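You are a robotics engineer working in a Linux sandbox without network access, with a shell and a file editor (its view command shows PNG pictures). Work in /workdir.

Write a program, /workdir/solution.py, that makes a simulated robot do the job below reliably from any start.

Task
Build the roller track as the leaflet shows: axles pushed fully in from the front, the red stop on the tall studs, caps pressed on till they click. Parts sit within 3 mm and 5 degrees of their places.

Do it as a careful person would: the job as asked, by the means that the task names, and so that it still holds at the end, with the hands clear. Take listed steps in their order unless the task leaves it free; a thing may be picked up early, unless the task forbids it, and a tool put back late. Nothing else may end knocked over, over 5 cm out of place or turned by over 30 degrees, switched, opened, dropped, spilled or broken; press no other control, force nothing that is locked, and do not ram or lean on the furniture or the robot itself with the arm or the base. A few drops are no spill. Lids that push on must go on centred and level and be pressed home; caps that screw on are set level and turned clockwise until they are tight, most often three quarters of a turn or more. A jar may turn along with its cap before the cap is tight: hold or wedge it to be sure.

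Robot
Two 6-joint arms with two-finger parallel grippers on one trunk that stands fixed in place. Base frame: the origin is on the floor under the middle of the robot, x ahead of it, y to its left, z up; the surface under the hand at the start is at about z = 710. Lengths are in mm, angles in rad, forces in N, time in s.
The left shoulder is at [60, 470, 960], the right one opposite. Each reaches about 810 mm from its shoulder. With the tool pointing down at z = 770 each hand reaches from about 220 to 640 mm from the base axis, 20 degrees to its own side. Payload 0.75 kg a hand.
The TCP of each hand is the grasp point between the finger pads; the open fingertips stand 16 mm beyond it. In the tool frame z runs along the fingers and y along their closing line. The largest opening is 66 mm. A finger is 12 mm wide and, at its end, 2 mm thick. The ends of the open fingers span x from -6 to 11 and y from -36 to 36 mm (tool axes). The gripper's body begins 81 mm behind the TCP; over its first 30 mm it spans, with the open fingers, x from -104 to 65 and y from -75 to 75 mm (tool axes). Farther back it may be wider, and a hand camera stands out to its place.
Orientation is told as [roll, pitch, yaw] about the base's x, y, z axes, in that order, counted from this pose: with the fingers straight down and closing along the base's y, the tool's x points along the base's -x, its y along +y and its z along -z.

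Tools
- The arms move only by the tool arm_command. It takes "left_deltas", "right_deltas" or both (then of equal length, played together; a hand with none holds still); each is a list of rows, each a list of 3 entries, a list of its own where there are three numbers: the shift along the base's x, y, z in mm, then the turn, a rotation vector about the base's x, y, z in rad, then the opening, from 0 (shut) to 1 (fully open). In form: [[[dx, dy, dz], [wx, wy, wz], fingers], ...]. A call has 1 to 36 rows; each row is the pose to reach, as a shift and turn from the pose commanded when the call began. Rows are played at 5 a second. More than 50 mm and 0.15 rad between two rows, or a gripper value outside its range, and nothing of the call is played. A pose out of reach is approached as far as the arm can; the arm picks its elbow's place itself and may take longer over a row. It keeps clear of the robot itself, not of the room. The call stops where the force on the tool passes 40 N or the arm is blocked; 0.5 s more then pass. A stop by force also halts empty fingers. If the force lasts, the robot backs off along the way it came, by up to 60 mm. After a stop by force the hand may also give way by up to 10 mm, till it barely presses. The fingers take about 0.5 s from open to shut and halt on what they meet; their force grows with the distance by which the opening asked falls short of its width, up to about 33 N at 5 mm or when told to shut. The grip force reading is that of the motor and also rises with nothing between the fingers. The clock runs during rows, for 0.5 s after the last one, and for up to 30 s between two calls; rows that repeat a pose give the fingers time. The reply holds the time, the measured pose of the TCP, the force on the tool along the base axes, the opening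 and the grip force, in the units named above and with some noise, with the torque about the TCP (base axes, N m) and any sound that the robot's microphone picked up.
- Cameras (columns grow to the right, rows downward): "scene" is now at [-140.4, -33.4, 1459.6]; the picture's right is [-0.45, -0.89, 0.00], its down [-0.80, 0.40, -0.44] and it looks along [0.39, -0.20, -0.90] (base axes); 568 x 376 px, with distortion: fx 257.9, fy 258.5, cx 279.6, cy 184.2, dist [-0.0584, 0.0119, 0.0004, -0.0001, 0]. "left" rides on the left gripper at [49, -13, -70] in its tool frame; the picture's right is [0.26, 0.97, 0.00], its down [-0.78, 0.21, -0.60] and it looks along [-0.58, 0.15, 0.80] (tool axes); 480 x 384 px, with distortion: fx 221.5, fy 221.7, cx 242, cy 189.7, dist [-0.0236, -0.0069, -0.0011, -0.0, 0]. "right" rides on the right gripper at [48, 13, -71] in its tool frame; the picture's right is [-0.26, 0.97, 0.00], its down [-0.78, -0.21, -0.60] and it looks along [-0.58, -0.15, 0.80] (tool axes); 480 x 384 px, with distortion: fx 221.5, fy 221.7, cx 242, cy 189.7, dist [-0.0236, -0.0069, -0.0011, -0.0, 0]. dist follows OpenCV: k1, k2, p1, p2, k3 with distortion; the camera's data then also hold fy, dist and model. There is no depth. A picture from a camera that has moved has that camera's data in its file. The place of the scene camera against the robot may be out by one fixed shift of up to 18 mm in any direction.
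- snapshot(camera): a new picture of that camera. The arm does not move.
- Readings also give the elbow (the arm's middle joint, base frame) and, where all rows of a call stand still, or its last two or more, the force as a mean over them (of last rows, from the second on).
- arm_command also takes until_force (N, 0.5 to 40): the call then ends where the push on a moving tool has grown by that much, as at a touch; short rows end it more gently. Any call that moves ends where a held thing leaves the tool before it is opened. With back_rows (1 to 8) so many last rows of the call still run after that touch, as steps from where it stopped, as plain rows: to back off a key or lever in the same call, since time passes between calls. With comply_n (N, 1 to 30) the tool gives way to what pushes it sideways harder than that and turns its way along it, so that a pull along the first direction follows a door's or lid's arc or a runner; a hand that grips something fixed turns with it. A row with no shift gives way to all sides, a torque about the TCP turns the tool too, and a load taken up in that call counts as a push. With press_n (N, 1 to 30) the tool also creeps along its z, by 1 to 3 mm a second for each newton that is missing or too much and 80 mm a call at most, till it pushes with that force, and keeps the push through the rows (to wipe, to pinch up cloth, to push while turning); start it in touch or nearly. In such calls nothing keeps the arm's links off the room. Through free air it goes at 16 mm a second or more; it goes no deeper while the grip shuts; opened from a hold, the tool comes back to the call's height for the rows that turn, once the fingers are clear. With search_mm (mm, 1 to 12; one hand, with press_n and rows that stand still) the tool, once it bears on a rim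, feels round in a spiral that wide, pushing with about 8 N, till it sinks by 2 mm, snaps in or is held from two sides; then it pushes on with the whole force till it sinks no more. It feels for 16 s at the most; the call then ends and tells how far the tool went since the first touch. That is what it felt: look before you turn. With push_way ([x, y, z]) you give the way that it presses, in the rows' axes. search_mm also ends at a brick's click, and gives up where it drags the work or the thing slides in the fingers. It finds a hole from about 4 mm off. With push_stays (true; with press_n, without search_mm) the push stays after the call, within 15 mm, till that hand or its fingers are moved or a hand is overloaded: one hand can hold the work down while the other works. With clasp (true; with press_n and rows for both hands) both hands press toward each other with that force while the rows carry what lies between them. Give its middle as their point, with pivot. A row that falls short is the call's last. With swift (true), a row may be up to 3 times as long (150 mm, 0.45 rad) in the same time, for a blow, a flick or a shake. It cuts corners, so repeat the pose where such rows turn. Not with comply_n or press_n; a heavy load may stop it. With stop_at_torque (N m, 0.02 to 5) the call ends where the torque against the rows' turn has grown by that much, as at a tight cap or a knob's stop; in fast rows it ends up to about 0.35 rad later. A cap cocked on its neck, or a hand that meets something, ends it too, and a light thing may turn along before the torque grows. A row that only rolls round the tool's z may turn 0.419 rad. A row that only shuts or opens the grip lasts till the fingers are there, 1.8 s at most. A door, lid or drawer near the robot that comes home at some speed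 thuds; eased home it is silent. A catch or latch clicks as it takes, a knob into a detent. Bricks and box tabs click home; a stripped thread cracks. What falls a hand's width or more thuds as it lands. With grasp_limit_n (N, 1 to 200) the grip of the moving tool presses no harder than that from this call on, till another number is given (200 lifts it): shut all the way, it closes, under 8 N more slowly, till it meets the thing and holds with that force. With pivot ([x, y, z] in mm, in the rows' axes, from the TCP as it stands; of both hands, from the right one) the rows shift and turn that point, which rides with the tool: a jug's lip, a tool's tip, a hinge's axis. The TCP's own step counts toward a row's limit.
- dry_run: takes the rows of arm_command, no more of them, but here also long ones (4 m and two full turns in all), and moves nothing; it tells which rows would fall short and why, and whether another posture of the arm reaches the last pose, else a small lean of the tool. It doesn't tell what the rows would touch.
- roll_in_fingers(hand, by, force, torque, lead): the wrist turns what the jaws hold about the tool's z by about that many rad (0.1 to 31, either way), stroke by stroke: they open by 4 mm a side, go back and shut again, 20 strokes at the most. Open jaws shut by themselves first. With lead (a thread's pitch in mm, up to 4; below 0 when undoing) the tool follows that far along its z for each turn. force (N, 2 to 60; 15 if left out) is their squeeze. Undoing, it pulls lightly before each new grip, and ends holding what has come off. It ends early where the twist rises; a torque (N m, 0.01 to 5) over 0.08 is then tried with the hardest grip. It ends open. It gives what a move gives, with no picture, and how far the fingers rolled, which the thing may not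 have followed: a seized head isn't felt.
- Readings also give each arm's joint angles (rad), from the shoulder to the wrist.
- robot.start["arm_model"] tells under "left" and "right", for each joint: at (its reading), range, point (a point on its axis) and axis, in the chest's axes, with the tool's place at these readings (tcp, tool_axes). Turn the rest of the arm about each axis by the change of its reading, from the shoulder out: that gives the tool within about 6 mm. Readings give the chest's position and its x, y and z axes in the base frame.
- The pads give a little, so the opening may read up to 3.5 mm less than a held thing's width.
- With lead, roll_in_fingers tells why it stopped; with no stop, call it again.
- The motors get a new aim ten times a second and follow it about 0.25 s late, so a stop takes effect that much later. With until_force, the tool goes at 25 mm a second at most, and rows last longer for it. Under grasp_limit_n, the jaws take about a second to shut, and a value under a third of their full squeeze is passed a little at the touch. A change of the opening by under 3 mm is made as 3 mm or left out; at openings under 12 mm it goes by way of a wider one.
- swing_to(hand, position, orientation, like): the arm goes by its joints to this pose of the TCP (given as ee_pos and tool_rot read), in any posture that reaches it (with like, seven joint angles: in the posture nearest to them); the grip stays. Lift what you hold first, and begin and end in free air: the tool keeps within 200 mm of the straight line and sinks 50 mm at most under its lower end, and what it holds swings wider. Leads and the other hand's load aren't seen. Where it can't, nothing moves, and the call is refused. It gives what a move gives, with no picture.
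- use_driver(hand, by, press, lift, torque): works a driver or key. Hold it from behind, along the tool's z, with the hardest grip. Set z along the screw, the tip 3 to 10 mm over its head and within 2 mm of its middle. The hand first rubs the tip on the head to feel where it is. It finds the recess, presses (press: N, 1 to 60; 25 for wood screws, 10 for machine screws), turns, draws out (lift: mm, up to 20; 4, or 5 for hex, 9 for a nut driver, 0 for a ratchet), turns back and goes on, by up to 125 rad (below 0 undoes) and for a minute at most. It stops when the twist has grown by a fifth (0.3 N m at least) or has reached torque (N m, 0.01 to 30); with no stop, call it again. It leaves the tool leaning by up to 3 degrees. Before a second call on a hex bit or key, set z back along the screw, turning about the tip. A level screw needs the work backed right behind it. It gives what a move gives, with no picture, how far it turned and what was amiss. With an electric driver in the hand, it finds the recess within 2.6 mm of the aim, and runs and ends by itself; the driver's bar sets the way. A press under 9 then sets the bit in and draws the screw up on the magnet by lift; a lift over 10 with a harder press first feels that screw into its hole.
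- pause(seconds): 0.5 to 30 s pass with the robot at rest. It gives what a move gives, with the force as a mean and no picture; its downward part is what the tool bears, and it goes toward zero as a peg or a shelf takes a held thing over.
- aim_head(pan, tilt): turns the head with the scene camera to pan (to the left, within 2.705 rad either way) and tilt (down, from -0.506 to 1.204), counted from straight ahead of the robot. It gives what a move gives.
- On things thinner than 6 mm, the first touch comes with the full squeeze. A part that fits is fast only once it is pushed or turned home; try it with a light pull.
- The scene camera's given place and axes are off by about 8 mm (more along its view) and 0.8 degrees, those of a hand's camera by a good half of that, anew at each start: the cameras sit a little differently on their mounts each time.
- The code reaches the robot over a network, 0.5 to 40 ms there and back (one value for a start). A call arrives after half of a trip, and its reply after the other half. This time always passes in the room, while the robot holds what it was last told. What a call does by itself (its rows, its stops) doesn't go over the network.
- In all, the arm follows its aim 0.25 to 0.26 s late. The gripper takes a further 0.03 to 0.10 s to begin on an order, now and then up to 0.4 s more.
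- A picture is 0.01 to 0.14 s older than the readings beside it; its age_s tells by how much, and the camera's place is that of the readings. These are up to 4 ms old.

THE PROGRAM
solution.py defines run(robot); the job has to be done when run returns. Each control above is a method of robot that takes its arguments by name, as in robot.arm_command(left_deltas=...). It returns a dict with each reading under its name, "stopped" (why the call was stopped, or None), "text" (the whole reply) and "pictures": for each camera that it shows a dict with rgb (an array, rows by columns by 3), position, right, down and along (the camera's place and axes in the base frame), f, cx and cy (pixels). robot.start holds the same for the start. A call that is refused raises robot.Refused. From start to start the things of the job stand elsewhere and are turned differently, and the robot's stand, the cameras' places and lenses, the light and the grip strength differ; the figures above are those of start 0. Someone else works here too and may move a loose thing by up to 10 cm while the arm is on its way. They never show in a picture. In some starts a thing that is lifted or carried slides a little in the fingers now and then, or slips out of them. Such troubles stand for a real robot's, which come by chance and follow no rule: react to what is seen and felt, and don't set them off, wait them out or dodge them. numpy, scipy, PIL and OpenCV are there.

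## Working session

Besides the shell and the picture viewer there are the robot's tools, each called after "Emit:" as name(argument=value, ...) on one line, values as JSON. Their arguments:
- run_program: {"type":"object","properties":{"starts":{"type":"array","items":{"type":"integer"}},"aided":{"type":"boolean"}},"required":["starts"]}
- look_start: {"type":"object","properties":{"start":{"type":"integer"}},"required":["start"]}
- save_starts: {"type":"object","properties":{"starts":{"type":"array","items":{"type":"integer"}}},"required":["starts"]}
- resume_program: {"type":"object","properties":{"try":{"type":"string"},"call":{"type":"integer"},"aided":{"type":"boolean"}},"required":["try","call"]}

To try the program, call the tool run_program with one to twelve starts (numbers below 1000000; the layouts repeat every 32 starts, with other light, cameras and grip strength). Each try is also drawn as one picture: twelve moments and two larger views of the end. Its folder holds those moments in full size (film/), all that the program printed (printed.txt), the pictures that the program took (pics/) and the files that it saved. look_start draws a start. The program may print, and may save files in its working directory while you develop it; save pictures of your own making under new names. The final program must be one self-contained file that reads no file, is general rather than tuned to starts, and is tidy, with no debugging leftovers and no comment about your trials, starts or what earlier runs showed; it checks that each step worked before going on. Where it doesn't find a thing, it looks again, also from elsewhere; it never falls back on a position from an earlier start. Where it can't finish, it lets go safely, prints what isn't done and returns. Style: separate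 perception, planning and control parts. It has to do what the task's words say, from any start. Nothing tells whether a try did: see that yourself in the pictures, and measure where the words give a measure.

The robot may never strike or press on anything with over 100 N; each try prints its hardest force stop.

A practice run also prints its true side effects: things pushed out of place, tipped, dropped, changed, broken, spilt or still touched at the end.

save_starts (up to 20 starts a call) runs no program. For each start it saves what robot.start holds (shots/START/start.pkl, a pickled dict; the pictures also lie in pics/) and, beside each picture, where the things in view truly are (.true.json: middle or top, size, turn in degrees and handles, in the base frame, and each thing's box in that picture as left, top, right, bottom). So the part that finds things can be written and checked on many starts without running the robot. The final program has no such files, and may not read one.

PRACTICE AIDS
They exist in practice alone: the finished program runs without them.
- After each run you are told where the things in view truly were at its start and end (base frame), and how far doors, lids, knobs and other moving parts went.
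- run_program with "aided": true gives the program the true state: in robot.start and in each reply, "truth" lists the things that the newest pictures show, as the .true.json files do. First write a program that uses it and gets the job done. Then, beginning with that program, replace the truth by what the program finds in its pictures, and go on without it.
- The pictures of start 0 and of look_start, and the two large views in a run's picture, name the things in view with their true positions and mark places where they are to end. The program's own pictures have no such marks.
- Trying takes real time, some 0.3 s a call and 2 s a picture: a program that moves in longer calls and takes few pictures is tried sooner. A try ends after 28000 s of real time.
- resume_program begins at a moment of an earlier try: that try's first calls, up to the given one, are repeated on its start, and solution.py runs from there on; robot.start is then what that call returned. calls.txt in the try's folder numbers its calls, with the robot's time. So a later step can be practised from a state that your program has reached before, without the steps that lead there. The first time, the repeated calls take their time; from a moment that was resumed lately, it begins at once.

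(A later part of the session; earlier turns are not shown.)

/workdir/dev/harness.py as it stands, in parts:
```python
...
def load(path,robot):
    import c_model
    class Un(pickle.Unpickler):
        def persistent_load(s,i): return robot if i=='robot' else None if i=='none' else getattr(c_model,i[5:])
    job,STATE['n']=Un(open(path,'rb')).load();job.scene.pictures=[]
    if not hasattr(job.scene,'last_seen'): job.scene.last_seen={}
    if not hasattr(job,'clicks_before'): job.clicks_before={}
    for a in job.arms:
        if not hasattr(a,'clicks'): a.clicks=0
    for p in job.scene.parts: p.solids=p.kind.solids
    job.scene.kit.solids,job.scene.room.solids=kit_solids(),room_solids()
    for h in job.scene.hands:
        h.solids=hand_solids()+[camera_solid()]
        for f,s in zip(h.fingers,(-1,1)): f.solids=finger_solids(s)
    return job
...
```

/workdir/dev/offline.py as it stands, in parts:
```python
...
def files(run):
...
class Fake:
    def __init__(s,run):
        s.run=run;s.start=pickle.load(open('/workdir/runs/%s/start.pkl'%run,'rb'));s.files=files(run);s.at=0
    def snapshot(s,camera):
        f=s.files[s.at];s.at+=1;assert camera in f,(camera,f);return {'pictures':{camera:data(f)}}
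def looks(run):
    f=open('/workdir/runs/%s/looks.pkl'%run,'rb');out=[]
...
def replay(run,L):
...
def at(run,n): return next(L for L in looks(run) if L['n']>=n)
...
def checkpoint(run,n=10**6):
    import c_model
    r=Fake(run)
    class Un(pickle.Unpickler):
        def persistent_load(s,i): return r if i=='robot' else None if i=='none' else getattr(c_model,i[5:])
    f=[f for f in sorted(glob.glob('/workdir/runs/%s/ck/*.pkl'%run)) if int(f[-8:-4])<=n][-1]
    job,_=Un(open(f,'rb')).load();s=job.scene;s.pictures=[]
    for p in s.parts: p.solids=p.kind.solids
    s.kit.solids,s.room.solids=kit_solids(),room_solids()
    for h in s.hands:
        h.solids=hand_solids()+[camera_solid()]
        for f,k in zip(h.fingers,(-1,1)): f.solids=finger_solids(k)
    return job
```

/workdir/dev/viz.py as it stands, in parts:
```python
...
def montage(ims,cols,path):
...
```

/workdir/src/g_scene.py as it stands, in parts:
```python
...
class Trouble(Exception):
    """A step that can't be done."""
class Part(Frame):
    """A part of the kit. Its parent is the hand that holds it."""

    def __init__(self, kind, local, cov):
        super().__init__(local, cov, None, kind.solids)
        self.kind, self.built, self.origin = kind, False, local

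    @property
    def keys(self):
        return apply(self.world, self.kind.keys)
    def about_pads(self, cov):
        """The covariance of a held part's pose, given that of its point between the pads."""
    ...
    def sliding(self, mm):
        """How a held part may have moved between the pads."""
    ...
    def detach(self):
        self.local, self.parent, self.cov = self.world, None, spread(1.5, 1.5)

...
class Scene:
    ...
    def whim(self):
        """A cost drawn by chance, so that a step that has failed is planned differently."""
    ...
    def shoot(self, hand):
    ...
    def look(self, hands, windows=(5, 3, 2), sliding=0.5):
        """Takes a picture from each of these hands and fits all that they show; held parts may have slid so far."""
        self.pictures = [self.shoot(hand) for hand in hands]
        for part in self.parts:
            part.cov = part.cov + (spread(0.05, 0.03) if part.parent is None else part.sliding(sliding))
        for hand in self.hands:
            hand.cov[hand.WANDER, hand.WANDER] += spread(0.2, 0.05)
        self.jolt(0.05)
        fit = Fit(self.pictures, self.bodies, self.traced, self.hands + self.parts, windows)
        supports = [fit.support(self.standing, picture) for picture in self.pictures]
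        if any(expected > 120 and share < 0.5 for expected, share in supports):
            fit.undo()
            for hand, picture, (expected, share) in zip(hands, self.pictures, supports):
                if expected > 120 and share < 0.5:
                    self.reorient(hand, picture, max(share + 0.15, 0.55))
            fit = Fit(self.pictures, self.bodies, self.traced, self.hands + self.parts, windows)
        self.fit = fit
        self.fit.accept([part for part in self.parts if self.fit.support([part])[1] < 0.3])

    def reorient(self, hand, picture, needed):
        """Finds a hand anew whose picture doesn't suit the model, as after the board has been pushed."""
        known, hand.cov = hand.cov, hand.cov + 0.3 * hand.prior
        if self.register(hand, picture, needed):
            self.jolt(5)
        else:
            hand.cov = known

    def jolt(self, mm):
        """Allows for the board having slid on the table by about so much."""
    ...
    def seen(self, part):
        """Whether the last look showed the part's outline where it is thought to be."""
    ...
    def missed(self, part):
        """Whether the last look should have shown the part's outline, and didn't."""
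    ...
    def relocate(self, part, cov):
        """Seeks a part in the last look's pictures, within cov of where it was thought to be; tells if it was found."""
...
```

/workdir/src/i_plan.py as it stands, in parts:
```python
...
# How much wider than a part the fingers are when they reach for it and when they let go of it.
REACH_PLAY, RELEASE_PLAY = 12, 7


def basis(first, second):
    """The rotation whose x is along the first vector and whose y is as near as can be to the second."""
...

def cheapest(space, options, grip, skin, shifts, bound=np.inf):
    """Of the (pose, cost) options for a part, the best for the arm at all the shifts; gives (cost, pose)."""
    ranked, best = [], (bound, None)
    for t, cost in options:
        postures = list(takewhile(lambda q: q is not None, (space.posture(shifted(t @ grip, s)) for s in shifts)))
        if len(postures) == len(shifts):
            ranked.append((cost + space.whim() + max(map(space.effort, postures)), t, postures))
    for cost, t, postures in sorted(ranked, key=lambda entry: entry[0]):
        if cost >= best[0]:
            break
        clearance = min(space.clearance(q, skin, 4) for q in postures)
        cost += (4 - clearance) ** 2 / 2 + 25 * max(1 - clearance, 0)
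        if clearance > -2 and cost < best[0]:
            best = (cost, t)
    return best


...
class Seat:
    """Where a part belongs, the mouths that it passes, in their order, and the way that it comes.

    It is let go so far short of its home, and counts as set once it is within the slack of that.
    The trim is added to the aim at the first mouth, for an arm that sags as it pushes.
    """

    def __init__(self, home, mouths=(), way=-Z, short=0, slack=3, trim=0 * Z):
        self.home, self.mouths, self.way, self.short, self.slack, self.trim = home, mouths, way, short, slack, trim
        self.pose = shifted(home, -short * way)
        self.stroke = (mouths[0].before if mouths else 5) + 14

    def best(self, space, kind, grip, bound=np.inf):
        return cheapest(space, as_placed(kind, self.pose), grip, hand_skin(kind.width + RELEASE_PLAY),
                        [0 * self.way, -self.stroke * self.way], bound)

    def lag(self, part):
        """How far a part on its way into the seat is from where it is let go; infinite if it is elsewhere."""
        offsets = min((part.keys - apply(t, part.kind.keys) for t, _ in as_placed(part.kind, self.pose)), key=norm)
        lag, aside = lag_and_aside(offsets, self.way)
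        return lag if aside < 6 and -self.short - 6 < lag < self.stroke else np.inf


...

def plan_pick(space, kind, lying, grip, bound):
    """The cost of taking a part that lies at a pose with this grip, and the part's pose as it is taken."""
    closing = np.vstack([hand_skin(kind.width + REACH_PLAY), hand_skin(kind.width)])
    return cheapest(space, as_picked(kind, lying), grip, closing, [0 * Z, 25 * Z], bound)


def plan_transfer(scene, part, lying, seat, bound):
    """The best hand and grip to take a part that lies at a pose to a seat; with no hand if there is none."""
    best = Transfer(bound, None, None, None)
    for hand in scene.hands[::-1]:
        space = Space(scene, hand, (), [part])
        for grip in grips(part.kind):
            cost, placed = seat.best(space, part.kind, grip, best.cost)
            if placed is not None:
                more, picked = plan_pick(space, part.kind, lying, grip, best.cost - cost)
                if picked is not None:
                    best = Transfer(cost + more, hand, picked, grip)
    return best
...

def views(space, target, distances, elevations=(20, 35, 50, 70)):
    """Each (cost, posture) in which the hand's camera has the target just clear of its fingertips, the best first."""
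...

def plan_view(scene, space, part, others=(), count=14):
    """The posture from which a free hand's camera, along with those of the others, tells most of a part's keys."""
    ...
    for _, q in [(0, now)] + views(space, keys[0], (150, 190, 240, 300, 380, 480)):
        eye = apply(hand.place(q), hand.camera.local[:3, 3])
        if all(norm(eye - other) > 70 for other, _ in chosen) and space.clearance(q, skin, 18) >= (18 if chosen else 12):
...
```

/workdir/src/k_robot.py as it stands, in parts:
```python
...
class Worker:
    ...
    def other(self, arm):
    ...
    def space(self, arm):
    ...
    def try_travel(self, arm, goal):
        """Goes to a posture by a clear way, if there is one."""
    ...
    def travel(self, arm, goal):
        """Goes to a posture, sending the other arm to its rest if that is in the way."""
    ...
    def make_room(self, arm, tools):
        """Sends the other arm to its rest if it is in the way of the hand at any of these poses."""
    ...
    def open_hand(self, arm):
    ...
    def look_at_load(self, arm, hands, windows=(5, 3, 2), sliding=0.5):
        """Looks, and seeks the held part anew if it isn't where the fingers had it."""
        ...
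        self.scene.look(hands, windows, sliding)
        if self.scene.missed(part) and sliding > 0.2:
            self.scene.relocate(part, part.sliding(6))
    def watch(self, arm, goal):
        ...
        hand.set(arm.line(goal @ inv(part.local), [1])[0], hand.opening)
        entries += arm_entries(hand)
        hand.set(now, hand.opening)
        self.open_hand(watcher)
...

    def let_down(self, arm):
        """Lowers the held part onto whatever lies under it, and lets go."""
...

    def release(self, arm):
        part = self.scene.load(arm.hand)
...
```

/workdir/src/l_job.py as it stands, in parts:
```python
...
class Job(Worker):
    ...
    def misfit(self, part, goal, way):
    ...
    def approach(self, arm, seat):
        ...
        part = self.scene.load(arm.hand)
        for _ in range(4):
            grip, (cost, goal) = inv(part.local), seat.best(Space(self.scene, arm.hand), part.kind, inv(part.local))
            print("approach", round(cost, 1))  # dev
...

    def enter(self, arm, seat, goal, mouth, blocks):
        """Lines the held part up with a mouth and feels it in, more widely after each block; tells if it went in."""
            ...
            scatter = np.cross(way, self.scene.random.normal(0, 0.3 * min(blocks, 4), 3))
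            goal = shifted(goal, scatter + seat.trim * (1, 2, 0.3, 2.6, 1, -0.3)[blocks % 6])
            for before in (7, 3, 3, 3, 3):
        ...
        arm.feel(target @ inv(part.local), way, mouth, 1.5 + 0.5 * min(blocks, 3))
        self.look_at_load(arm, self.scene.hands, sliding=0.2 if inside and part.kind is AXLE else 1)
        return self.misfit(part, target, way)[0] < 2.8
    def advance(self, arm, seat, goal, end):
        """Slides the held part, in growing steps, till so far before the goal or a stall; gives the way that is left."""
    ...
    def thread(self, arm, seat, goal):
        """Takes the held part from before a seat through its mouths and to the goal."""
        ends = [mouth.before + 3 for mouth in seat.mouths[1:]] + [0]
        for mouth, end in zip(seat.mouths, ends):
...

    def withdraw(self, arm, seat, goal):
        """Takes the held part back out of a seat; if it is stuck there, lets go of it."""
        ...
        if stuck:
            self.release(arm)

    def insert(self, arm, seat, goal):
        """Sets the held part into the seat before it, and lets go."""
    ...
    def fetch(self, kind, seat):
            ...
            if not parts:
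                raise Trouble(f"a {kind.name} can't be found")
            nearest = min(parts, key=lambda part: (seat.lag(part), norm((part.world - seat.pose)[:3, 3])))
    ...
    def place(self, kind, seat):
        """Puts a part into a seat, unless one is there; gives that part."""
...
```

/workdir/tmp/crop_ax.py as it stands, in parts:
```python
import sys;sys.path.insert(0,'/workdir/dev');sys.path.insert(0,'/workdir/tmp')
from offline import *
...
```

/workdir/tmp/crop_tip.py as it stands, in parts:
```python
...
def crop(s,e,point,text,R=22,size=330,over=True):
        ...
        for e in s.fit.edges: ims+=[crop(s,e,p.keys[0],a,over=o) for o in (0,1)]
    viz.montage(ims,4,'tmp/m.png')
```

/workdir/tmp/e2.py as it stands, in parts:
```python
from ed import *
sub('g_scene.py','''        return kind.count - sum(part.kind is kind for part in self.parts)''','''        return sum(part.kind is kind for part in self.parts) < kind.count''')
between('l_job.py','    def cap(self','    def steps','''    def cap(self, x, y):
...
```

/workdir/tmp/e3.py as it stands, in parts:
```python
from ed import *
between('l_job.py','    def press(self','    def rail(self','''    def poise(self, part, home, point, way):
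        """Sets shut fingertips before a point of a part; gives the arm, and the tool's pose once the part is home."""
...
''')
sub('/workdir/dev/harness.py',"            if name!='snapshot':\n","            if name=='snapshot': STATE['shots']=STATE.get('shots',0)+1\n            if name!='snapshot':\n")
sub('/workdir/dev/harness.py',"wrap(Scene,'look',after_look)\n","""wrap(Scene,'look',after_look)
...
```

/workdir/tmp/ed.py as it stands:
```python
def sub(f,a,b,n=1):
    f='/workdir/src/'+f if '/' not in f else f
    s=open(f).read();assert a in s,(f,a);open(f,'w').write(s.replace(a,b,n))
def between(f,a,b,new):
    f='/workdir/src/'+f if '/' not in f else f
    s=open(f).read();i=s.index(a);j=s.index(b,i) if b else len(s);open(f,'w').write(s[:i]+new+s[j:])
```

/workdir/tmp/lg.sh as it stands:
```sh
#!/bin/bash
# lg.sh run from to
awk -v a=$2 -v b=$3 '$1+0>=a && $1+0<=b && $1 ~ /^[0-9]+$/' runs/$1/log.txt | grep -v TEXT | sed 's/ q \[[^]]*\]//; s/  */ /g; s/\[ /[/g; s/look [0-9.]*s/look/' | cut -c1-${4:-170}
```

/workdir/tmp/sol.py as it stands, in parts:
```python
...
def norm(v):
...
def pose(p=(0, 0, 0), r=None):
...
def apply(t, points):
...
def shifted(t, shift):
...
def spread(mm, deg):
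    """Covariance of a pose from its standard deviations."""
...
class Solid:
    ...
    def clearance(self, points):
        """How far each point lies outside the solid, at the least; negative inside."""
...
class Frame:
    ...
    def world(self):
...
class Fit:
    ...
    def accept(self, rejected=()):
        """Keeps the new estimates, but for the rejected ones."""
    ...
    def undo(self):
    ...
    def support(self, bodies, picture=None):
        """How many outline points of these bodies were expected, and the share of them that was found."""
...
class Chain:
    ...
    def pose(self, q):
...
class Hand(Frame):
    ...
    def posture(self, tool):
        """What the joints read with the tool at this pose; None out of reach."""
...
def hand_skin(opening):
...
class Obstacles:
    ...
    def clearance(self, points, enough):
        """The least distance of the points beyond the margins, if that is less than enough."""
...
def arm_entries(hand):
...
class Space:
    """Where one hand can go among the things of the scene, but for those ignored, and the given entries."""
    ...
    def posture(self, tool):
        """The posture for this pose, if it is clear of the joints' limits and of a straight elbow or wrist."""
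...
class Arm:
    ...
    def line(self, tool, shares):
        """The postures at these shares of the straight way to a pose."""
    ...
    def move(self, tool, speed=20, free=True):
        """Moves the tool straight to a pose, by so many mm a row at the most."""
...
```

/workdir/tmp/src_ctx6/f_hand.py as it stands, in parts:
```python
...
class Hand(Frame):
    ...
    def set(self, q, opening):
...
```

```bash
cd /workdir && cp -r src tmp/src_ctx7 && cat > tmp/e1.py <<'EOF'
from ed import *
# firm parts
sub('g_scene.py','''    """A part of the kit. Its parent is the hand that holds it."""''','''    """A part of the kit. Its parent is the hand that holds it; once it is firm, its pose in that hand is kept."""''')
sub('g_scene.py',"self.kind, self.built, self.origin = kind, False, local","self.kind, self.built, self.firm, self.origin = kind, False, False, local")
sub('g_scene.py',"self.local, self.parent, self.cov = self.world, None, spread(1.5, 1.5)","self.local, self.parent, self.cov, self.firm = self.world, None, spread(1.5, 1.5), False")
between('g_scene.py','        self.pictures = [self.shoot(hand) for hand in hands]','    def reorient','''        self.pictures = [self.shoot(hand) for hand in hands]
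        parts = [part for part in self.parts if not part.firm]
        for part in parts:
            part.cov = part.cov + (spread(0.05, 0.03) if part.parent is None else part.sliding(sliding))
        for hand in self.hands:
            hand.cov[hand.WANDER, hand.WANDER] += spread(0.2, 0.05)
        self.jolt(0.05)
        fit = Fit(self.pictures, self.bodies, self.traced, self.hands + parts, windows)
        supports = [fit.support(self.standing, picture) for picture in self.pictures]
        if any(expected > 120 and share < 0.5 for expected, share in supports):
            fit.undo()
            for hand, picture, (expected, share) in zip(hands, self.pictures, supports):
                if expected > 120 and share < 0.5:
                    self.reorient(hand, picture, max(share + 0.15, 0.55))
            fit = Fit(self.pictures, self.bodies, self.traced, self.hands + parts, windows)
        self.fit = fit
        self.fit.accept([part for part in parts if self.fit.support([part])[1] < 0.3])

''')
# sweep penalty
sub('i_plan.py','''def cheapest(space, options, grip, skin, shifts, bound=np.inf):
    """Of the (pose, cost) options for a part, the best for the arm at all the shifts; gives (cost, pose)."""''','''def sweep(q, other):
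    """The cost of swinging a held part far round between two postures."""
    return 0 if other is None else 1.5 * (np.maximum(np.abs(q - other) - 1.3, 0) ** 2).sum()


def cheapest(space, options, grip, skin, shifts, bound=np.inf, other=None):
    """Of the (pose, cost) options for a part, the best for the arm at all the shifts; gives (cost, pose).

    The part is carried from there to the other posture, or back, if one is given.
    """''')
sub('i_plan.py','''            ranked.append((cost + space.whim() + max(map(space.effort, postures)), t, postures))''','''            cost += space.whim() + max(map(space.effort, postures)) + sweep(postures[0], other)
            ranked.append((cost, t, postures))''')
sub('i_plan.py','''    def best(self, space, kind, grip, bound=np.inf):''','''    def best(self, space, kind, grip, bound=np.inf, start=None):''')
sub('i_plan.py',"[0 * self.way, -self.stroke * self.way], bound)","[0 * self.way, -self.stroke * self.way], bound, start)")
sub('i_plan.py',"def plan_pick(space, kind, lying, grip, bound):","def plan_pick(space, kind, lying, grip, bound, end=None):")
sub('i_plan.py',"[0 * Z, 25 * Z], bound)","[0 * Z, 25 * Z], bound, end)")
sub('i_plan.py',"plan_pick(space, part.kind, lying, grip, best.cost - cost)","plan_pick(space, part.kind, lying, grip, best.cost - cost, hand.posture(placed @ grip))")
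# views
between('i_plan.py','def plan_view','        eye = apply(hand.place(q)','''def plan_showing(space, other, part, t):
    """The posture that holds a part at a pose, but shifted along y till the other hand's camera can come close."""
    shoulder, skin = apply(other.stand, other.chain.shoulder), hand_skin(part.kind.width)
    skin, tool, best = np.vstack([skin, apply(part.local, part.kind.skin)]), t @ inv(part.local), None
    for shift in np.outer(np.arange(0, 240, 20), Y * np.sign(shoulder[1])):
        tip, q = apply(t, part.kind.keys[0]) + shift, space.posture(shifted(tool, shift))
        if q is not None and abs(tip[1]) < 130 and sweep(q, best) < 1 and space.clearance(q, skin, 4) >= 4:
            best = q
            if norm((tip - shoulder)[:2]) < 660:
                break
    return best


def plan_view(scene, space, part, others, elevations, count=14):
    """The postures from which a free hand's camera, with those of the others, tells most of a part's keys."""
    hand, keys, skin = space.hand, part.keys, hand_skin(WIDEST)
    now, opening, chosen = hand.q, hand.opening, []
    stay = [(0, now)] if elevations is ANY_HEIGHT else []
    for _, q in stay + views(space, keys[0], (150, 190, 240, 300, 380, 480), elevations):
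''')
sub('i_plan.py',"def views(space, target, distances, elevations=(20, 35, 50, 70)):","def views(space, target, distances, elevations):")
sub('i_plan.py',"REACH_PLAY, RELEASE_PLAY = 12, 7\n","REACH_PLAY, RELEASE_PLAY = 12, 7\n# How steeply a camera looks down, in degrees.\nFROM_ABOVE, FROM_THE_SIDE, ANY_HEIGHT = (55, 70), (15, 28), (20, 35, 50, 70)\n")
sub('i_plan.py','''        self.stroke = (mouths[0].before if mouths else 5) + 14
''','''        self.stroke = (mouths[0].before if mouths else 5) + 14
        self.glide = max(9, mouths[-1].before - 20) if mouths else 6
''')
sub('i_plan.py','''    It is let go so far short of its home, and counts as set once it is within the slack of that.
''','''    It is let go so far short of its home, and counts as set once it is within the slack of that.
    Where it binds in the hand within the glide of that, it is left to slide down by itself.
''')
# worker
between('k_robot.py','        if self.scene.missed(part) and sliding > 0.2:','    def let_down','''        if self.scene.missed(part) and not part.firm:
            self.scene.relocate(part, part.sliding(6))

    def watch(self, arm, goal, elevations=ANY_HEIGHT):
        """Brings the other hand's camera to where it sees the held part best on its way to the goal."""
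        part, watcher, hand = self.scene.load(arm.hand), self.other(arm), arm.hand
        entries, now = arm_entries(hand), hand.q
        hand.set(arm.line(goal @ inv(part.local), [1])[0], hand.opening)
        entries += arm_entries(hand) + [(solid, t, 12) for solid in part.kind.filled for t in [part.world]]
        hand.set(now, hand.opening)
        self.open_hand(watcher)
        options = plan_view(self.scene, Space(self.scene, watcher.hand, entries), part, [hand], elevations)
        return any(self.try_travel(watcher, q) for q in options)

    def examine(self, arm, t):
        """Shows the held part, near a pose, to the other hand's camera from two ways, to learn how it is held."""
        part = self.scene.load(arm.hand)
        q = plan_showing(Space(self.scene, arm.hand), self.other(arm).hand, part, t)
        if q is not None:
            self.make_room(arm, [arm.hand.place(q)])
            self.travel(arm, q)
        part.cov = part.sliding(2) + part.about_pads(spread(0.3, 1.5))
        for elevations in (FROM_THE_SIDE, FROM_ABOVE):
            if self.watch(arm, part.world, elevations):
                self.look_at_load(arm, self.scene.hands, (8, 5, 3, 2), 0.2)
                print("examined", "%d/%.2f" % self.scene.fit.support([part], self.scene.pictures[1 - self.arms.index(arm)]), self.other(arm).hand.camera.world[:3, 3] - part.keys[0], apply(part.local, part.kind.keys[0]))  # dev
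        part.firm = self.scene.seen(part)

''')
sub('k_robot.py',"[(solid, t, 12) for solid in part.kind.filled for t in [part.world]]","[(solid, part.world, 12) for solid in part.kind.filled]")
sub('k_robot.py',"        entries += arm_entries(hand) + [(solid, part.world, 12) for solid in part.kind.filled]\n","        entries += arm_entries(hand)\n")
between('k_robot.py','    def release(self, arm):',None,'''    def release(self, arm, fall=0):
        """Lets go of the held part, which may then slide down by so much."""
        part = self.scene.load(arm.hand)
        arm.grip(part.kind.width + RELEASE_PLAY)
        part.detach()
        part.local = shifted(part.local, -fall * Z)
        arm.move(arm.hand.local @ pose(-30 * Z), 10)
        self.open_hand(arm)
        self.scene.look(self.scene.hands)
        if self.scene.missed(part) or fall > 4:
            self.scene.relocate(part, spread((4, 4, 4 + fall / 2), 5))
''')
# job
between('l_job.py','        for _ in range(4):\n            grip, (cost, goal)','    def enter','''        for count in range(4):
            grip = inv(part.local)
            cost, goal = seat.best(Space(self.scene, arm.hand), part.kind, grip, start=arm.hand.q)
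            print("approach", round(cost, 1))  # dev
            if goal is None:
                return None
            before = shifted(goal, -seat.stroke * seat.way)
            if part.kind is AXLE and seat.mouths and count == 0:
                part.firm = False
                self.examine(arm, before)
                continue
            self.make_room(arm, [goal @ grip, before @ grip])
            self.travel(arm, arm.hand.posture(before @ grip))
            self.watch(arm, goal)
            self.look_at_load(arm, self.scene.hands, (8, 5, 3, 2), 1.5)
            if np.abs(apply(grip @ part.local, part.kind.keys) - part.kind.keys).max() < 5:
                break
        return goal

    def carry(self, arm, target, way, inside):
        """Moves the held part to a pose, in free air or inside a seat, and looks; gives its misfit."""
        part = self.scene.load(arm.hand)
        arm.move(target @ inv(part.local), 8 if inside else 6, not inside)
        self.look_at_load(arm, self.scene.hands)
        return self.misfit(part, target, way)

''')
sub('l_job.py',"self.look_at_load(arm, self.scene.hands, sliding=0.2 if inside and part.kind is AXLE else 1)","self.look_at_load(arm, self.scene.hands, sliding=1)")
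sub('l_job.py',"seat.trim * (1, 2, 0.3, 2.6, 1, -0.3)[blocks % 6]","seat.trim * (1, 2, 0.3, 2.6)[blocks]")
between('l_job.py','        ends = [mouth.before + 3','    def withdraw','''        name, ends = self.scene.load(arm.hand).kind.name, [mouth.before + 3 for mouth in seat.mouths[1:]] + [0]
        for mouth, end in zip(seat.mouths, ends):
            for blocks in range(4):
                if self.enter(arm, seat, goal, mouth, blocks):
                    if self.advance(arm, seat, goal, end) < (5 if end else seat.glide):
                        break
                print("BLOCKED", name, mouth.before, blocks, arm.force)  # dev
                self.scene.jolt(0.5)
            else:
                raise Trouble(f"the {name} would not go in")
        if not seat.mouths and self.advance(arm, seat, goal, 0) > seat.glide:
            raise Trouble(f"the {name} would not go down")

''')
sub('l_job.py','''            raise
        self.release(arm)
''','''            raise
        self.release(arm, max((self.scene.load(arm.hand).world - goal)[2, 3], 0) * -seat.way[2])
''')
sub('l_job.py','''raise Trouble(f"a {kind.name} can't be found")''','''raise Trouble(f"one {kind.name} can't be found")''')
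sub('/workdir/dev/harness.py',"    for p in job.scene.parts: p.solids=p.kind.solids\n","    for p in job.scene.parts: p.solids=p.kind.solids;p.firm=getattr(p,'firm',False)\n")
sub('/workdir/dev/offline.py',"    for p in s.parts: p.solids=p.kind.solids\n","    for p in s.parts: p.solids=p.kind.solids;p.firm=getattr(p,'firm',False)\n")
EOF
PYTHONPATH=$PYTHONPATH:tmp python3 tmp/e1.py && cat dev/bench.py dev/tape.py; cat solution.py
```

```text
"""Scene from the truth of a layout, for planning tests."""
from offline import *
class Still:
    def __init__(s,n): s.start=pickle.load(open('/workdir/shots/%d/start.pkl'%n,'rb'))
def layout(n,seed=None):
    d=json.load(open('/workdir/shots/%d/pics/000_scene.true.json'%n))['things']
    a=np.array([t['centre'] for t in d if 'axle' in t['name']]);c=np.r_[a[:,0].min()+114,a[:,1].max()+214.5,722]
    job=Job(Still(n));s=job.scene
    for arm in job.arms:
        h=arm.hand;h.base=inv(pose(c))
        if seed is not None: h.errors=np.random.default_rng(seed+len(h.side)).multivariate_normal(h.errors,np.where(np.arange(27)[:,None]<6,0.05,0.7)*h.prior)
        h.set(job.rest_posture(arm),66)
    for t in d:
        for k in (RAIL,STOP):
            if k.name in t['name']: s.parts.append(Part(k,pose((np.array(t['centre'])-c)*(1,1,0),rot(Z*(t['yaw']%180-90)*DEG))@k.rest,spread(1,1)))
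    s.parts+=[Part(ROLLER,t,spread(1,1)) for t in RUNNERS]+[Part(AXLE,t,spread(1,1)) for t in SADDLES]
    s.parts+=[Part(CAP,pose((x,y,8.5)),spread(1,1)) for x,y in ((80,176),(80,224),(80,272),(80,320))]
    return job,c
def describe(tr):
    if not tr.hand: return '--'
    z=tr.grip[:3,2];tool=tr.picked@tr.grip
    return '%s%.0f'%(tr.hand.side[0],tr.cost)
def build(job,upto):
    s=job.scene
    todo=[(RAIL,pose((x,0,33))) for x in (48,-48)]+[(ROLLER,pose((0,y,41.7))) for y in SLOTS]+[(AXLE,pose((-3.6,y,42))) for y in SLOTS]+[(STOP,pose((0,-STUD_Y,65),rot(Z*np.pi/2)))]
    for k,t in todo[:upto]: p=s.loose(k)[-1];p.local=t;p.built=True
def nearest(space,q,skin):
    pts=np.vstack([apply(space.hand.place(q),skin),forearm_skin(space.hand,q)]);best=(99,)
    for solid,to,m in space.obstacles.entries:
        c=solid.clearance(apply(to,pts))-m;k=c.argmin()
        if c[k]<best[0]: best=(round(c[k],1),solid.colour,apply(inv(space.hand.place(q)),pts[k]).round(),pts[k].round())
    return best
"""Replays a run's first calls offline, whatever is asked."""
from offline import *
class Tape(Fake):
    class Refused(Exception): pass
    def __init__(s,run):
        super().__init__(run);s.calls=pickle.load(open('/workdir/runs/%s/calls.pkl'%run,'rb'))[0];s.k=0
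    def __getattr__(s,name):
        if name.startswith('__'): raise AttributeError(name)
        def call(**k):
            n,nm,_,r=s.calls[s.k];s.k+=1;assert nm==name,(nm,name);return r
        return call
def quiet():
    for m in list(sys.modules.values()):
        if getattr(m,'__file__',None) and '/workdir/src' in m.__file__: m.print=lambda *a,**k:None
def dump(s):
    return dict(parts=[(p.kind.name,p.local,p.cov,p.parent and p.parent.side,p.built) for p in s.parts],
              hands=[(h.errors,h.cov,h.q,h.opening,h.base,h.camera.local,h.gain) for h in s.hands],shot=s.robot.at)
import sys;sys.path[:0]=['/workdir/src','/workdir/dev']
from harness import *
from l_job import *
def run(robot): main(robot, lambda r: steps(r, Job, last=11))
```

```bash
cd /workdir && sed -i 's/last=11/last=13/' solution.py && grep -h checkpoint runs/024_start35/log.txt | tail -14 | cut -c1-80
```

```text
 305  367.1 == checkpoint roller; resume call 305 cpu 76
 370  448.2 == checkpoint roller; resume call 370 cpu 91
 436  535.8 == checkpoint roller; resume call 436 cpu 104
 501  614.0 == checkpoint roller; resume call 501 cpu 115
 638  728.7 == checkpoint axle; resume call 638 cpu 129
 705  789.0 == checkpoint axle; resume call 705 cpu 137
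 774  859.1 == checkpoint axle; resume call 774 cpu 145
 842  929.9 == checkpoint axle; resume call 842 cpu 154
 931 1016.6 == checkpoint axle; resume call 931 cpu 163
1042 1108.0 == checkpoint axle; resume call 1042 cpu 174
1077 1141.7 == checkpoint stop; resume call 1077 cpu 180
1152 1260.5 == checkpoint cap; resume call 1152 cpu 209
1222 1351.5 == checkpoint cap; resume call 1222 cpu 233
1293 1444.4 == checkpoint cap; resume call 1293 cpu 252
```

Emit:
resume_program(try="runs/024_start33", call=472, aided=true)

```text
start 33: the program ran to its end; ended at 984 s after 453 calls; force stops 0; side effects: none; picture: runs/027_start33/film.png
truly, at the start (base frame, mm): blue side rail middle [259.0, -105.0, 743.0], turned -90.0 degrees; blue side rail middle [307.0, -105.0, 743.0], turned -90.0 degrees; orange roller middle [289.0, 211.0, 737.0], turned -90.0 degrees; headed axle middle [304.0, -319.0, 734.0], turned -90.0 degrees; orange roller middle [289.0, 153.0, 737.0], turned -90.0 degrees; headed axle middle [304.0, -369.0, 734.0], turned -90.0 degrees; orange roller middle [289.0, 95.0, 737.0], turned -90.0 degrees; headed axle middle [304.0, -419.0, 734.0], turned -90.0 degrees; orange roller middle [401.0, 211.0, 737.0], turned -90.0 degrees; headed axle middle [456.0, -319.0, 734.0], turned -90.0 degrees; orange roller middle [401.0, 153.0, 737.0], turned -90.0 degrees; headed axle middle [456.0, -369.0, 734.0], turned -90.0 degrees; orange roller middle [401.0, 95.0, 737.0], turned -90.0 degrees; headed axle middle [456.0, -419.0, 734.0], turned -90.0 degrees; red end stop middle [522.0, -105.0, 733.0], turned -90.0 degrees; yellow stud cap middle [499.0, 215.0, 730.0], turned -90.0 degrees
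truly, at the end (base frame, mm): blue side rail middle [372.0, -105.0, 755.0], turned -90.0 degrees; blue side rail middle [468.0, -104.0, 755.0], turned -90.0 degrees; orange roller middle [419.0, -43.0, 763.0], turned -90.0 degrees; headed axle middle [305.0, -319.0, 734.0], turned -90.0 degrees; orange roller middle [421.0, -167.0, 763.0], turned -90.0 degrees; headed axle middle [305.0, -369.0, 734.0], turned -90.0 degrees; orange roller middle [421.0, -209.0, 763.0], turned -90.0 degrees; headed axle middle [415.0, -167.0, 764.0], turned -90.0 degrees; orange roller middle [421.0, -125.0, 763.0], turned 90.0 degrees; headed axle middle [415.0, -209.0, 764.0], turned -90.0 degrees; orange roller middle [421.0, -84.0, 763.0], turned -90.0 degrees; headed axle middle [415.0, -84.0, 764.0], turned -90.0 degrees; orange roller middle [419.0, 1.0, 762.0], turned -90.0 degrees; headed axle middle [415.0, -125.0, 764.0], turned -90.0 degrees; red end stop middle [522.0, -105.0, 733.0], turned -90.0 degrees; yellow stud cap middle [499.0, 215.0, 730.0], turned -90.0 degrees
```

```bash
cd /workdir && tmp/lg.sh 027_start33 472 1000 170 | grep -E "step|exam|BLOCK|TROUBLE|approach|home|register right" | head -60; tmp/lg.sh 027_start33 483 520 170 | grep -E "TRUTH|exam|keys"| head -24
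```

```text
 472 502.6 === step 11 axle [-63.]
 483 513.3 approach 1.5
 486 517.9 examined 74/0.04 [-108.8 267.2 80.6] [-116.9 -2.7 -21.3]
 486 517.9 approach 1.6
 503 544.6 BLOCKED axle 104 0 [8.4 5. -2.2]
 512 551.6 BLOCKED axle 104 1 [10.4 5.8 -1.8]
 521 558.7 BLOCKED axle 104 2 [10. 4.4 -2.5]
 530 565.8 BLOCKED axle 104 3 [9.6 3.4 -1.4]
 538 568.6 TROUBLE 0 the axle would not go in
 538 568.6 approach 4.2
 541 572.0 examined 72/0.96 [-100.8 245.7 139.7] [-117.8 -5.8 -18.5]
 544 578.2 examined 65/0.65 [66.7 160.5 244.9] [-117.8 -5.6 -18.3]
 544 578.2 approach 4.3
 559 603.4 BLOCKED axle 104 0 [9.5 5.2 -0.8]
 568 610.5 BLOCKED axle 104 1 [8.9 4.1 -0.4]
 577 617.5 BLOCKED axle 104 2 [10.5 4.2 -1.6]
 586 624.7 BLOCKED axle 104 3 [9.8 3.9 -0.7]
 594 627.3 TROUBLE 1 the axle would not go in
 594 627.3 approach 4.0
 597 632.6 examined 59/0.88 [-129.3 310. 176.1] [-117.4 -5.8 -18.8]
 600 636.3 examined 18/1.00 [-105.5 254.3 392.8] [-117.4 -5.4 -18.6]
 600 636.3 approach 7.1
 613 651.1 BLOCKED axle 104 0 [10.7 6. -1.5]
 625 659.3 BLOCKED axle 104 1 [11.5 5.5 -0.5]
 634 666.4 BLOCKED axle 104 2 [10.8 5.1 -0.9]
 643 673.4 BLOCKED axle 104 3 [9.8 5.1 -2.7]
 651 676.0 TROUBLE 2 the axle would not go in
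 651 676.0 approach 5.9
 654 681.0 examined 54/0.28 [115.2 266.1 72.8] [-115.1 -4.3 -24. ]
 657 685.5 examined 63/0.60 [66.6 159. 247.5] [-115.5 -3.1 -22.9]
 657 685.5 approach 3.8
 674 709.3 BLOCKED axle 104 0 [9.9 3.3 -2.1]
 731 751.1 home 30/0.93 [0.9 0.7 -0.2]
 732 752.4 === step 12 axle [-21.]
 744 768.8 approach 0.8
 748 778.9 examined 63/0.51 [117.9 114.9 87.8] [125.4 -1.5 8.5]
 751 782.0 examined 75/0.79 [96.2 97.7 198.7] [125.2 -1.7 8.6]
 751 782.0 approach 0.8
 766 807.7 BLOCKED axle 104 0 [9.8 5.8 -1.9]
 818 854.0 home 40/0.90 [1.2 0.2 -0.7]
 819 855.4 === step 13 axle [21.]
 831 871.3 approach 0.8
 835 878.5 examined 56/0.39 [151.3 145.4 112.3] [126.2 -0. 2.6]
 838 881.5 examined 68/0.56 [97.2 98.9 197.6] [126. -0. 2.4]
 838 881.5 approach 0.9
 854 908.1 BLOCKED axle 104 0 [9.3 6.8 -1.5]
 863 915.0 BLOCKED axle 104 1 [8.1 5.9 0.2]
 872 921.9 BLOCKED axle 104 2 [8.4 5.6 -0.1]
 921 969.1 home 42/0.90 [0.4 -0.2 -0.3]
 483 513.3 TRUTH true-est [0.4 1.4 -1. ] yaw -90.0 tilt 90 z [25.8 44.8] est yaw -1.1 pitch -0.3 z 36.8
 486 517.9 TRUTH true-est [-0.4 0.8 -1.1] yaw -90.0 tilt 89 z [25.8 45.8] est yaw -1.2 pitch -0.6 z 36.9
 486 517.9 examined 74/0.04 [-108.8 267.2 80.6] [-116.9 -2.7 -21.3]
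 491 536.4 TRUTH true-est [-0.3 2.1 0.5] yaw -89.0 tilt 90 z [29.7 47.7] est yaw -1.3 pitch -1.8 z 38.2
 494 537.7 TRUTH true-est [-0.3 3.1 1. ] yaw -88.0 tilt 92 z [32.7 54.7] est yaw -0.3 pitch 0.1 z 42.7
 494 537.7 keys [0.8 -0.2 -0.5 0.8 0.1 -0.6]
 497 538.7 TRUTH true-est [-0.8 2.2 0.2] yaw -88.0 tilt 92 z [33.8 55.8] est yaw -0.1 pitch -0.1 z 44.5
 497 538.7 keys [1.3 0.9 1.2 1.3 1.1 1.2]
 500 539.8 TRUTH true-est [-0.7 2.5 0.7] yaw -88.0 tilt 92 z [32.7 54.7] est yaw -0.1 pitch 0.1 z 43.0
 500 539.8 keys [0.1 -0.4 -0.1 0.1 -0.3 -0.3]
 503 544.6 TRUTH true-est [-0.2 2.3 0.6] yaw -88.0 tilt 92 z [31.8 53.8] est yaw -0.0 pitch -0.1 z 42.1
 503 544.6 keys [-5.8 -1.1 -1.3 -5.8 -1. -1.2]
 506 545.8 TRUTH true-est [0.1 2.8 0.3] yaw -88.0 tilt 92 z [34.7 56.7] est yaw -0.3 pitch 0.0 z 45.4
 506 545.8 keys [-0.6 -0.8 0.9 -0.6 -0.4 0.8]
 509 546.8 TRUTH true-est [0. 2.6 0.6] yaw -88.0 tilt 91 z [33.8 54.8] est yaw 0.1 pitch -0.2 z 44.1
 509 546.8 keys [-0.4 -0.2 -0.7 -0.4 -0.2 -0.5]
 512 551.6 TRUTH true-est [-0.1 1.9 0.6] yaw -87.0 tilt 91 z [32.8 52.8] est yaw 0.4 pitch -1.0 z 42.2
 512 551.6 keys [-5.8 -0.1 -3.6 -5.8 -0.5 -2.5]
 515 552.9 TRUTH true-est [0.3 2.7 0.5] yaw -88.0 tilt 91 z [32.8 53.8] est yaw -0.0 pitch -0.4 z 42.3
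 515 552.9 keys [-0.8 -1.1 -0.8 -0.8 -1.1 -0.4]
 518 553.9 TRUTH true-est [-0.2 2.6 0.6] yaw -88.0 tilt 92 z [32.8 54.8] est yaw 0.4 pitch 0.3 z 43.2
 518 553.9 keys [0.8 -0.6 0.9 0.8 -1. 0.5]
```

```bash
cd /workdir && cat > tmp/crop_w.py <<'EOF'
import sys;sys.path.insert(0,'/workdir/dev');sys.path.insert(0,'/workdir/tmp')
from offline import *
from crop_tip import crop
ims=[]
for a in sys.argv[1:]:
    run,n=a.split(':');run=run.replace('s','_start');s=replay(run,at(run,int(n)));p=next(p for p in s.parts if p.parent)
    e=next(e for e in s.fit.edges if e.picture.frame.parent is not p.parent)
    ims+=[crop(s,e,p.keys[1],a,R=80,size=360,over=o) for o in (0,1)]
viz.montage(ims,4,'tmp/m.png')
EOF
PYTHONPATH=$PYTHONPATH:tmp python3 tmp/crop_w.py 027s33:486 027s33:541 027s33:544 027s33:748 027s33:751 027s33:838;  for n in 541 544 559 748 751 766 835 838 854; do tmp/lg.sh 027_start33 $n $n 170 | grep -E "TRUTH|look"; done
```

```text
 541 572.0 look kit 1204/0.80 l [0.1 -0.3 -0.3 -0.1 0.1 0. ] r [-0.1 0.6 0.2 0. 0.1 0. ] axle [0. -0.1 -0. 0. -0. 0.2] 113/0.90
 541 572.0 TRUTH true-est [0.2 3. 1. ] yaw -89.0 tilt 91 z [31.8 52.8] est yaw -0.4 pitch -0.3 z 41.7
 544 578.2 look kit 1414/0.79 l [0. 0.3 0. -0.2 0.1 -0.1] r [-0.5 -0.5 -0.5 -0. 0.1 -0. ] axle [0. 0.1 0.1 0.1 0.2 -0.1] 105/0.71
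 544 578.2 TRUTH true-est [-0.3 2.2 0.3] yaw -89.0 tilt 91 z [32.7 53.7] est yaw -0.4 pitch -0.4 z 42.4
 559 603.4 look kit 1112/0.76 l [-0.3 -0.2 0.1 0. -0. -0. ] r [0.1 -0.4 -0.2 -0.1 -0. -0. ]
 559 603.4 TRUTH true-est [0.1 3.2 1.2] yaw -88.0 tilt 91 z [32.7 52.7] est yaw 0.1 pitch -1.0 z 41.6
 748 778.9 look kit 1106/0.74 l [0.3 -0.2 -0.1 -0.2 -0. -0. ] r [-0. 1.2 -0.1 0. -0. 0.3] axle [0.2 -0.6 -0.8 0.1 0.4 -0.6] 171/0.57
 748 778.9 TRUTH true-est [-0.9 -2.4 -0.7] yaw -90.0 tilt 90 z [30.7 48.7] est yaw 0.6 pitch 0.6 z 40.4
 751 782.0 look kit 1427/0.81 l [-0.4 0.8 -1. -0.2 -0.1 -0.1] r [-0.2 -0.6 0.1 -0. -0.1 -0. ] axle [-0.2 -0.1 0.2 0. 0.1 -0. ] 184/0.66
 751 782.0 TRUTH true-est [0.2 -2.6 -0.3] yaw -90.0 tilt 90 z [30.7 48.7] est yaw 0.6 pitch 0.9 z 40.0
 766 807.7 look kit 1082/0.77 l [-0.3 -0.3 0.3 0. -0. -0.1] r [0.1 -0.7 0. -0.1 -0. -0. ]
 766 807.7 TRUTH true-est [-1. -2.3 -0.1] yaw -91.0 tilt 89 z [30.7 50.7] est yaw 0.2 pitch -0.5 z 40.8
 835 878.5 look kit 1145/0.77 l [0.1 -0.8 0.1 -0.1 0.1 0. ] r [-0.3 0.4 0.2 0. 0. 0.2] axle [0.4 -0.1 -2.5 0. 1.3 -0.4] 163/0.50
 835 878.5 TRUTH true-est [-1.1 -0.5 -3.5] yaw -89.0 tilt 89 z [31.7 50.7] est yaw 0.7 pitch 1.3 z 44.2
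 838 881.5 look kit 1327/0.79 l [-0.6 0.3 -1. -0.2 -0. -0. ] r [-0.3 0.1 0.1 -0.1 -0.1 0.1] axle [-0.1 -0. 0.1 0.1 0.3 0.1] 175/0.57
 838 881.5 TRUTH true-est [-0.9 -0.2 -2.2] yaw -89.0 tilt 89 z [31.7 50.7] est yaw 0.7 pitch 1.6 z 43.9
 854 908.1 look kit 964/0.81 l [-0.1 0. -0.1 0.1 -0. -0. ] r [-0.1 -0. 0.1 -0. -0.1 0.1]
 854 908.1 TRUTH true-est [-0.9 -1. -2.7] yaw -91.0 tilt 87 z [24.8 49.8] est yaw -0.0 pitch -0.7 z 40.6Traceback (most recent call last):
  File "/workdir/tmp/crop_w.py", line 6, in <module>
    run,n=a.split(':');run=run.replace('s','_start');s=replay(run,at(run,int(n)));p=next(p for p in s.parts if p.parent)
                                                       ~~~~~~^^^^^^^^^^^^^^^^^^^^
  File "/workdir/dev/offline.py", line 34, in replay
    s,hands=state(run,L);s.look(hands,L['windows'],L['sliding']);return s
            ~~~~~^^^^^^^
  File "/workdir/dev/offline.py", line 25, in state
    if run not in _c: _c.clear();r=Fake(run);_c[run]=r,Scene(r)
                                                       ~~~~~^^^
  File "/workdir/src/g_scene.py", line 92, in __init__
    self.hands = [Hand(side, robot.start) for side in SIDES]
                  ~~~~^^^^^^^^^^^^^^^^^^^
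  File "/workdir/src/f_hand.py", line 23, in __init__
    self.lens = start["pictures"][side]
                ~~~~~~~~~~~~~~~~~^^^^^^
KeyError: 'left'
```

View /workdir/tmp/m.png

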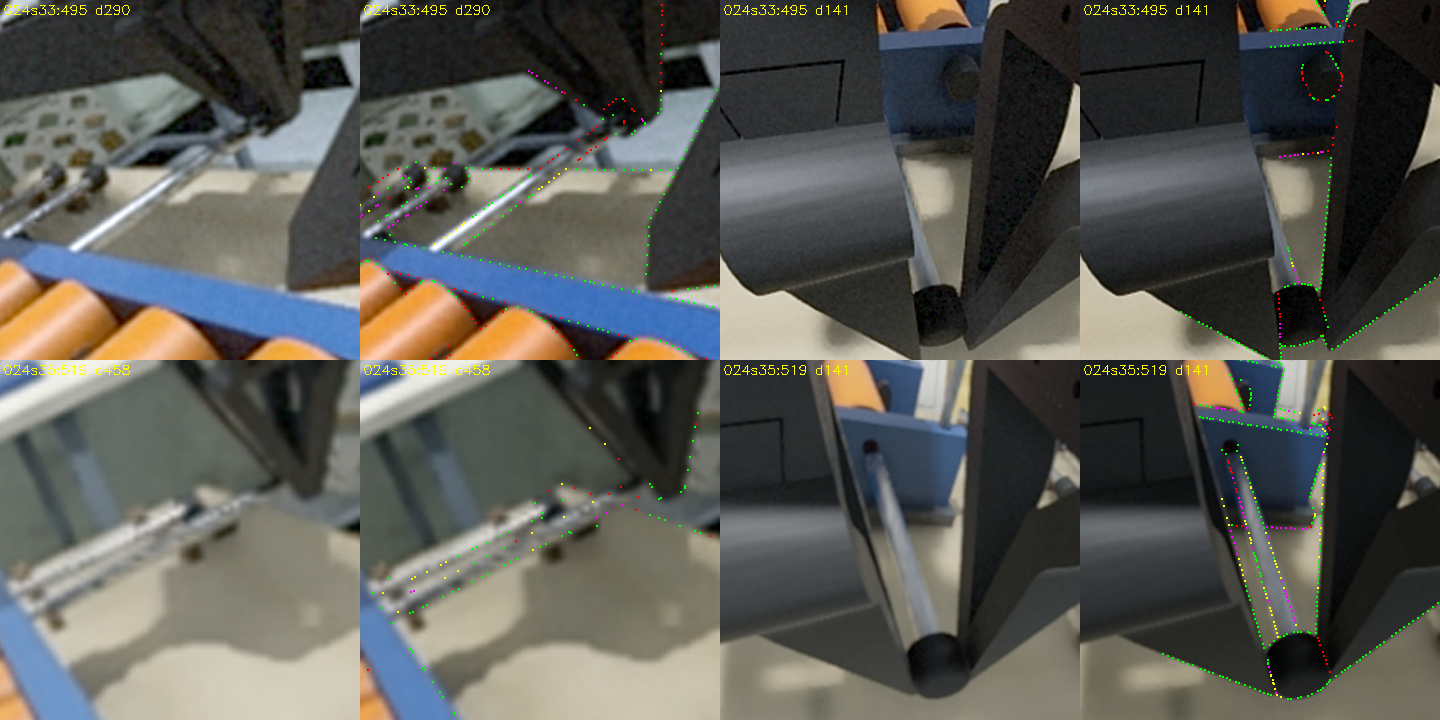

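```bash
cd /workdir && PYTHONPATH=$PYTHONPATH:tmp python3 - <<'EOF'
from ed import *
sub('/workdir/dev/offline.py',"s.files=files(run);s.at=0\n","""s.files=files(run);s.at=0
        for f in sorted(glob.glob('/workdir/runs/*_%s/start.pkl'%run.split('_')[1])):
            if 'left' not in s.start['pictures'] and 'left' in (d:=pickle.load(open(f,'rb')))['pictures']: s.start=d
""")
EOF
PYTHONPATH=$PYTHONPATH:tmp python3 tmp/crop_w.py 027s33:486 027s33:541 027s33:544 027s33:748 027s33:751 027s33:838; grep -h mount runs/024_start*/log.txt | cut -c1-80
```

```text
   7   11.9 mount left True [ 49.3 -12.7 -68.6] 1.7s
  14   27.1 mount right True [ 55.8  21.5 -77.7] 1.8s
   7   12.3 mount left True [ 40.9  -8.4 -62.6] 1.6s
  14   28.8 mount right True [ 55.1  13.8 -79. ] 1.7s
   7   11.2 mount left True [ 46.1 -16.5 -73.6] 1.6s
  14   26.1 mount right False [ 48.1  13.1 -70.5] 1.7s
  16   29.9 mount right False [ 48.1  13.1 -70.5] 2.2s
  18   34.4 mount right False [ 48.1  13.1 -70.5] 2.8s
  25   47.6 mount left True [ 46.1 -16.5 -73.6] 1.7s
  32   62.6 mount right True [ 44.8   9.4 -64.9] 1.7s
   7   12.9 mount left True [ 55.5 -14.8 -71.7] 1.7s
  14   30.1 mount right True [ 50.8  13.4 -71.4] 1.6s
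   7   12.3 mount left True [ 51.1 -16.5 -71.8] 1.7s
  14   27.4 mount right True [ 46.9  14.2 -74.9] 1.8s
   7   13.0 mount left True [ 41.9 -11.5 -63.8] 1.7s
  14   32.7 mount right True [ 43.1  17.7 -69.3] 1.7s
   7   11.8 mount left True [ 44.5 -17.4 -65. ] 1.7s
  14   26.5 mount right True [ 50.6  17.  -65.2] 1.7s
   7   12.1 mount left True [ 51.  -10.8 -76.7] 1.7s
  14   28.9 mount right True [ 53.8  10.8 -76.2] 1.8s
```

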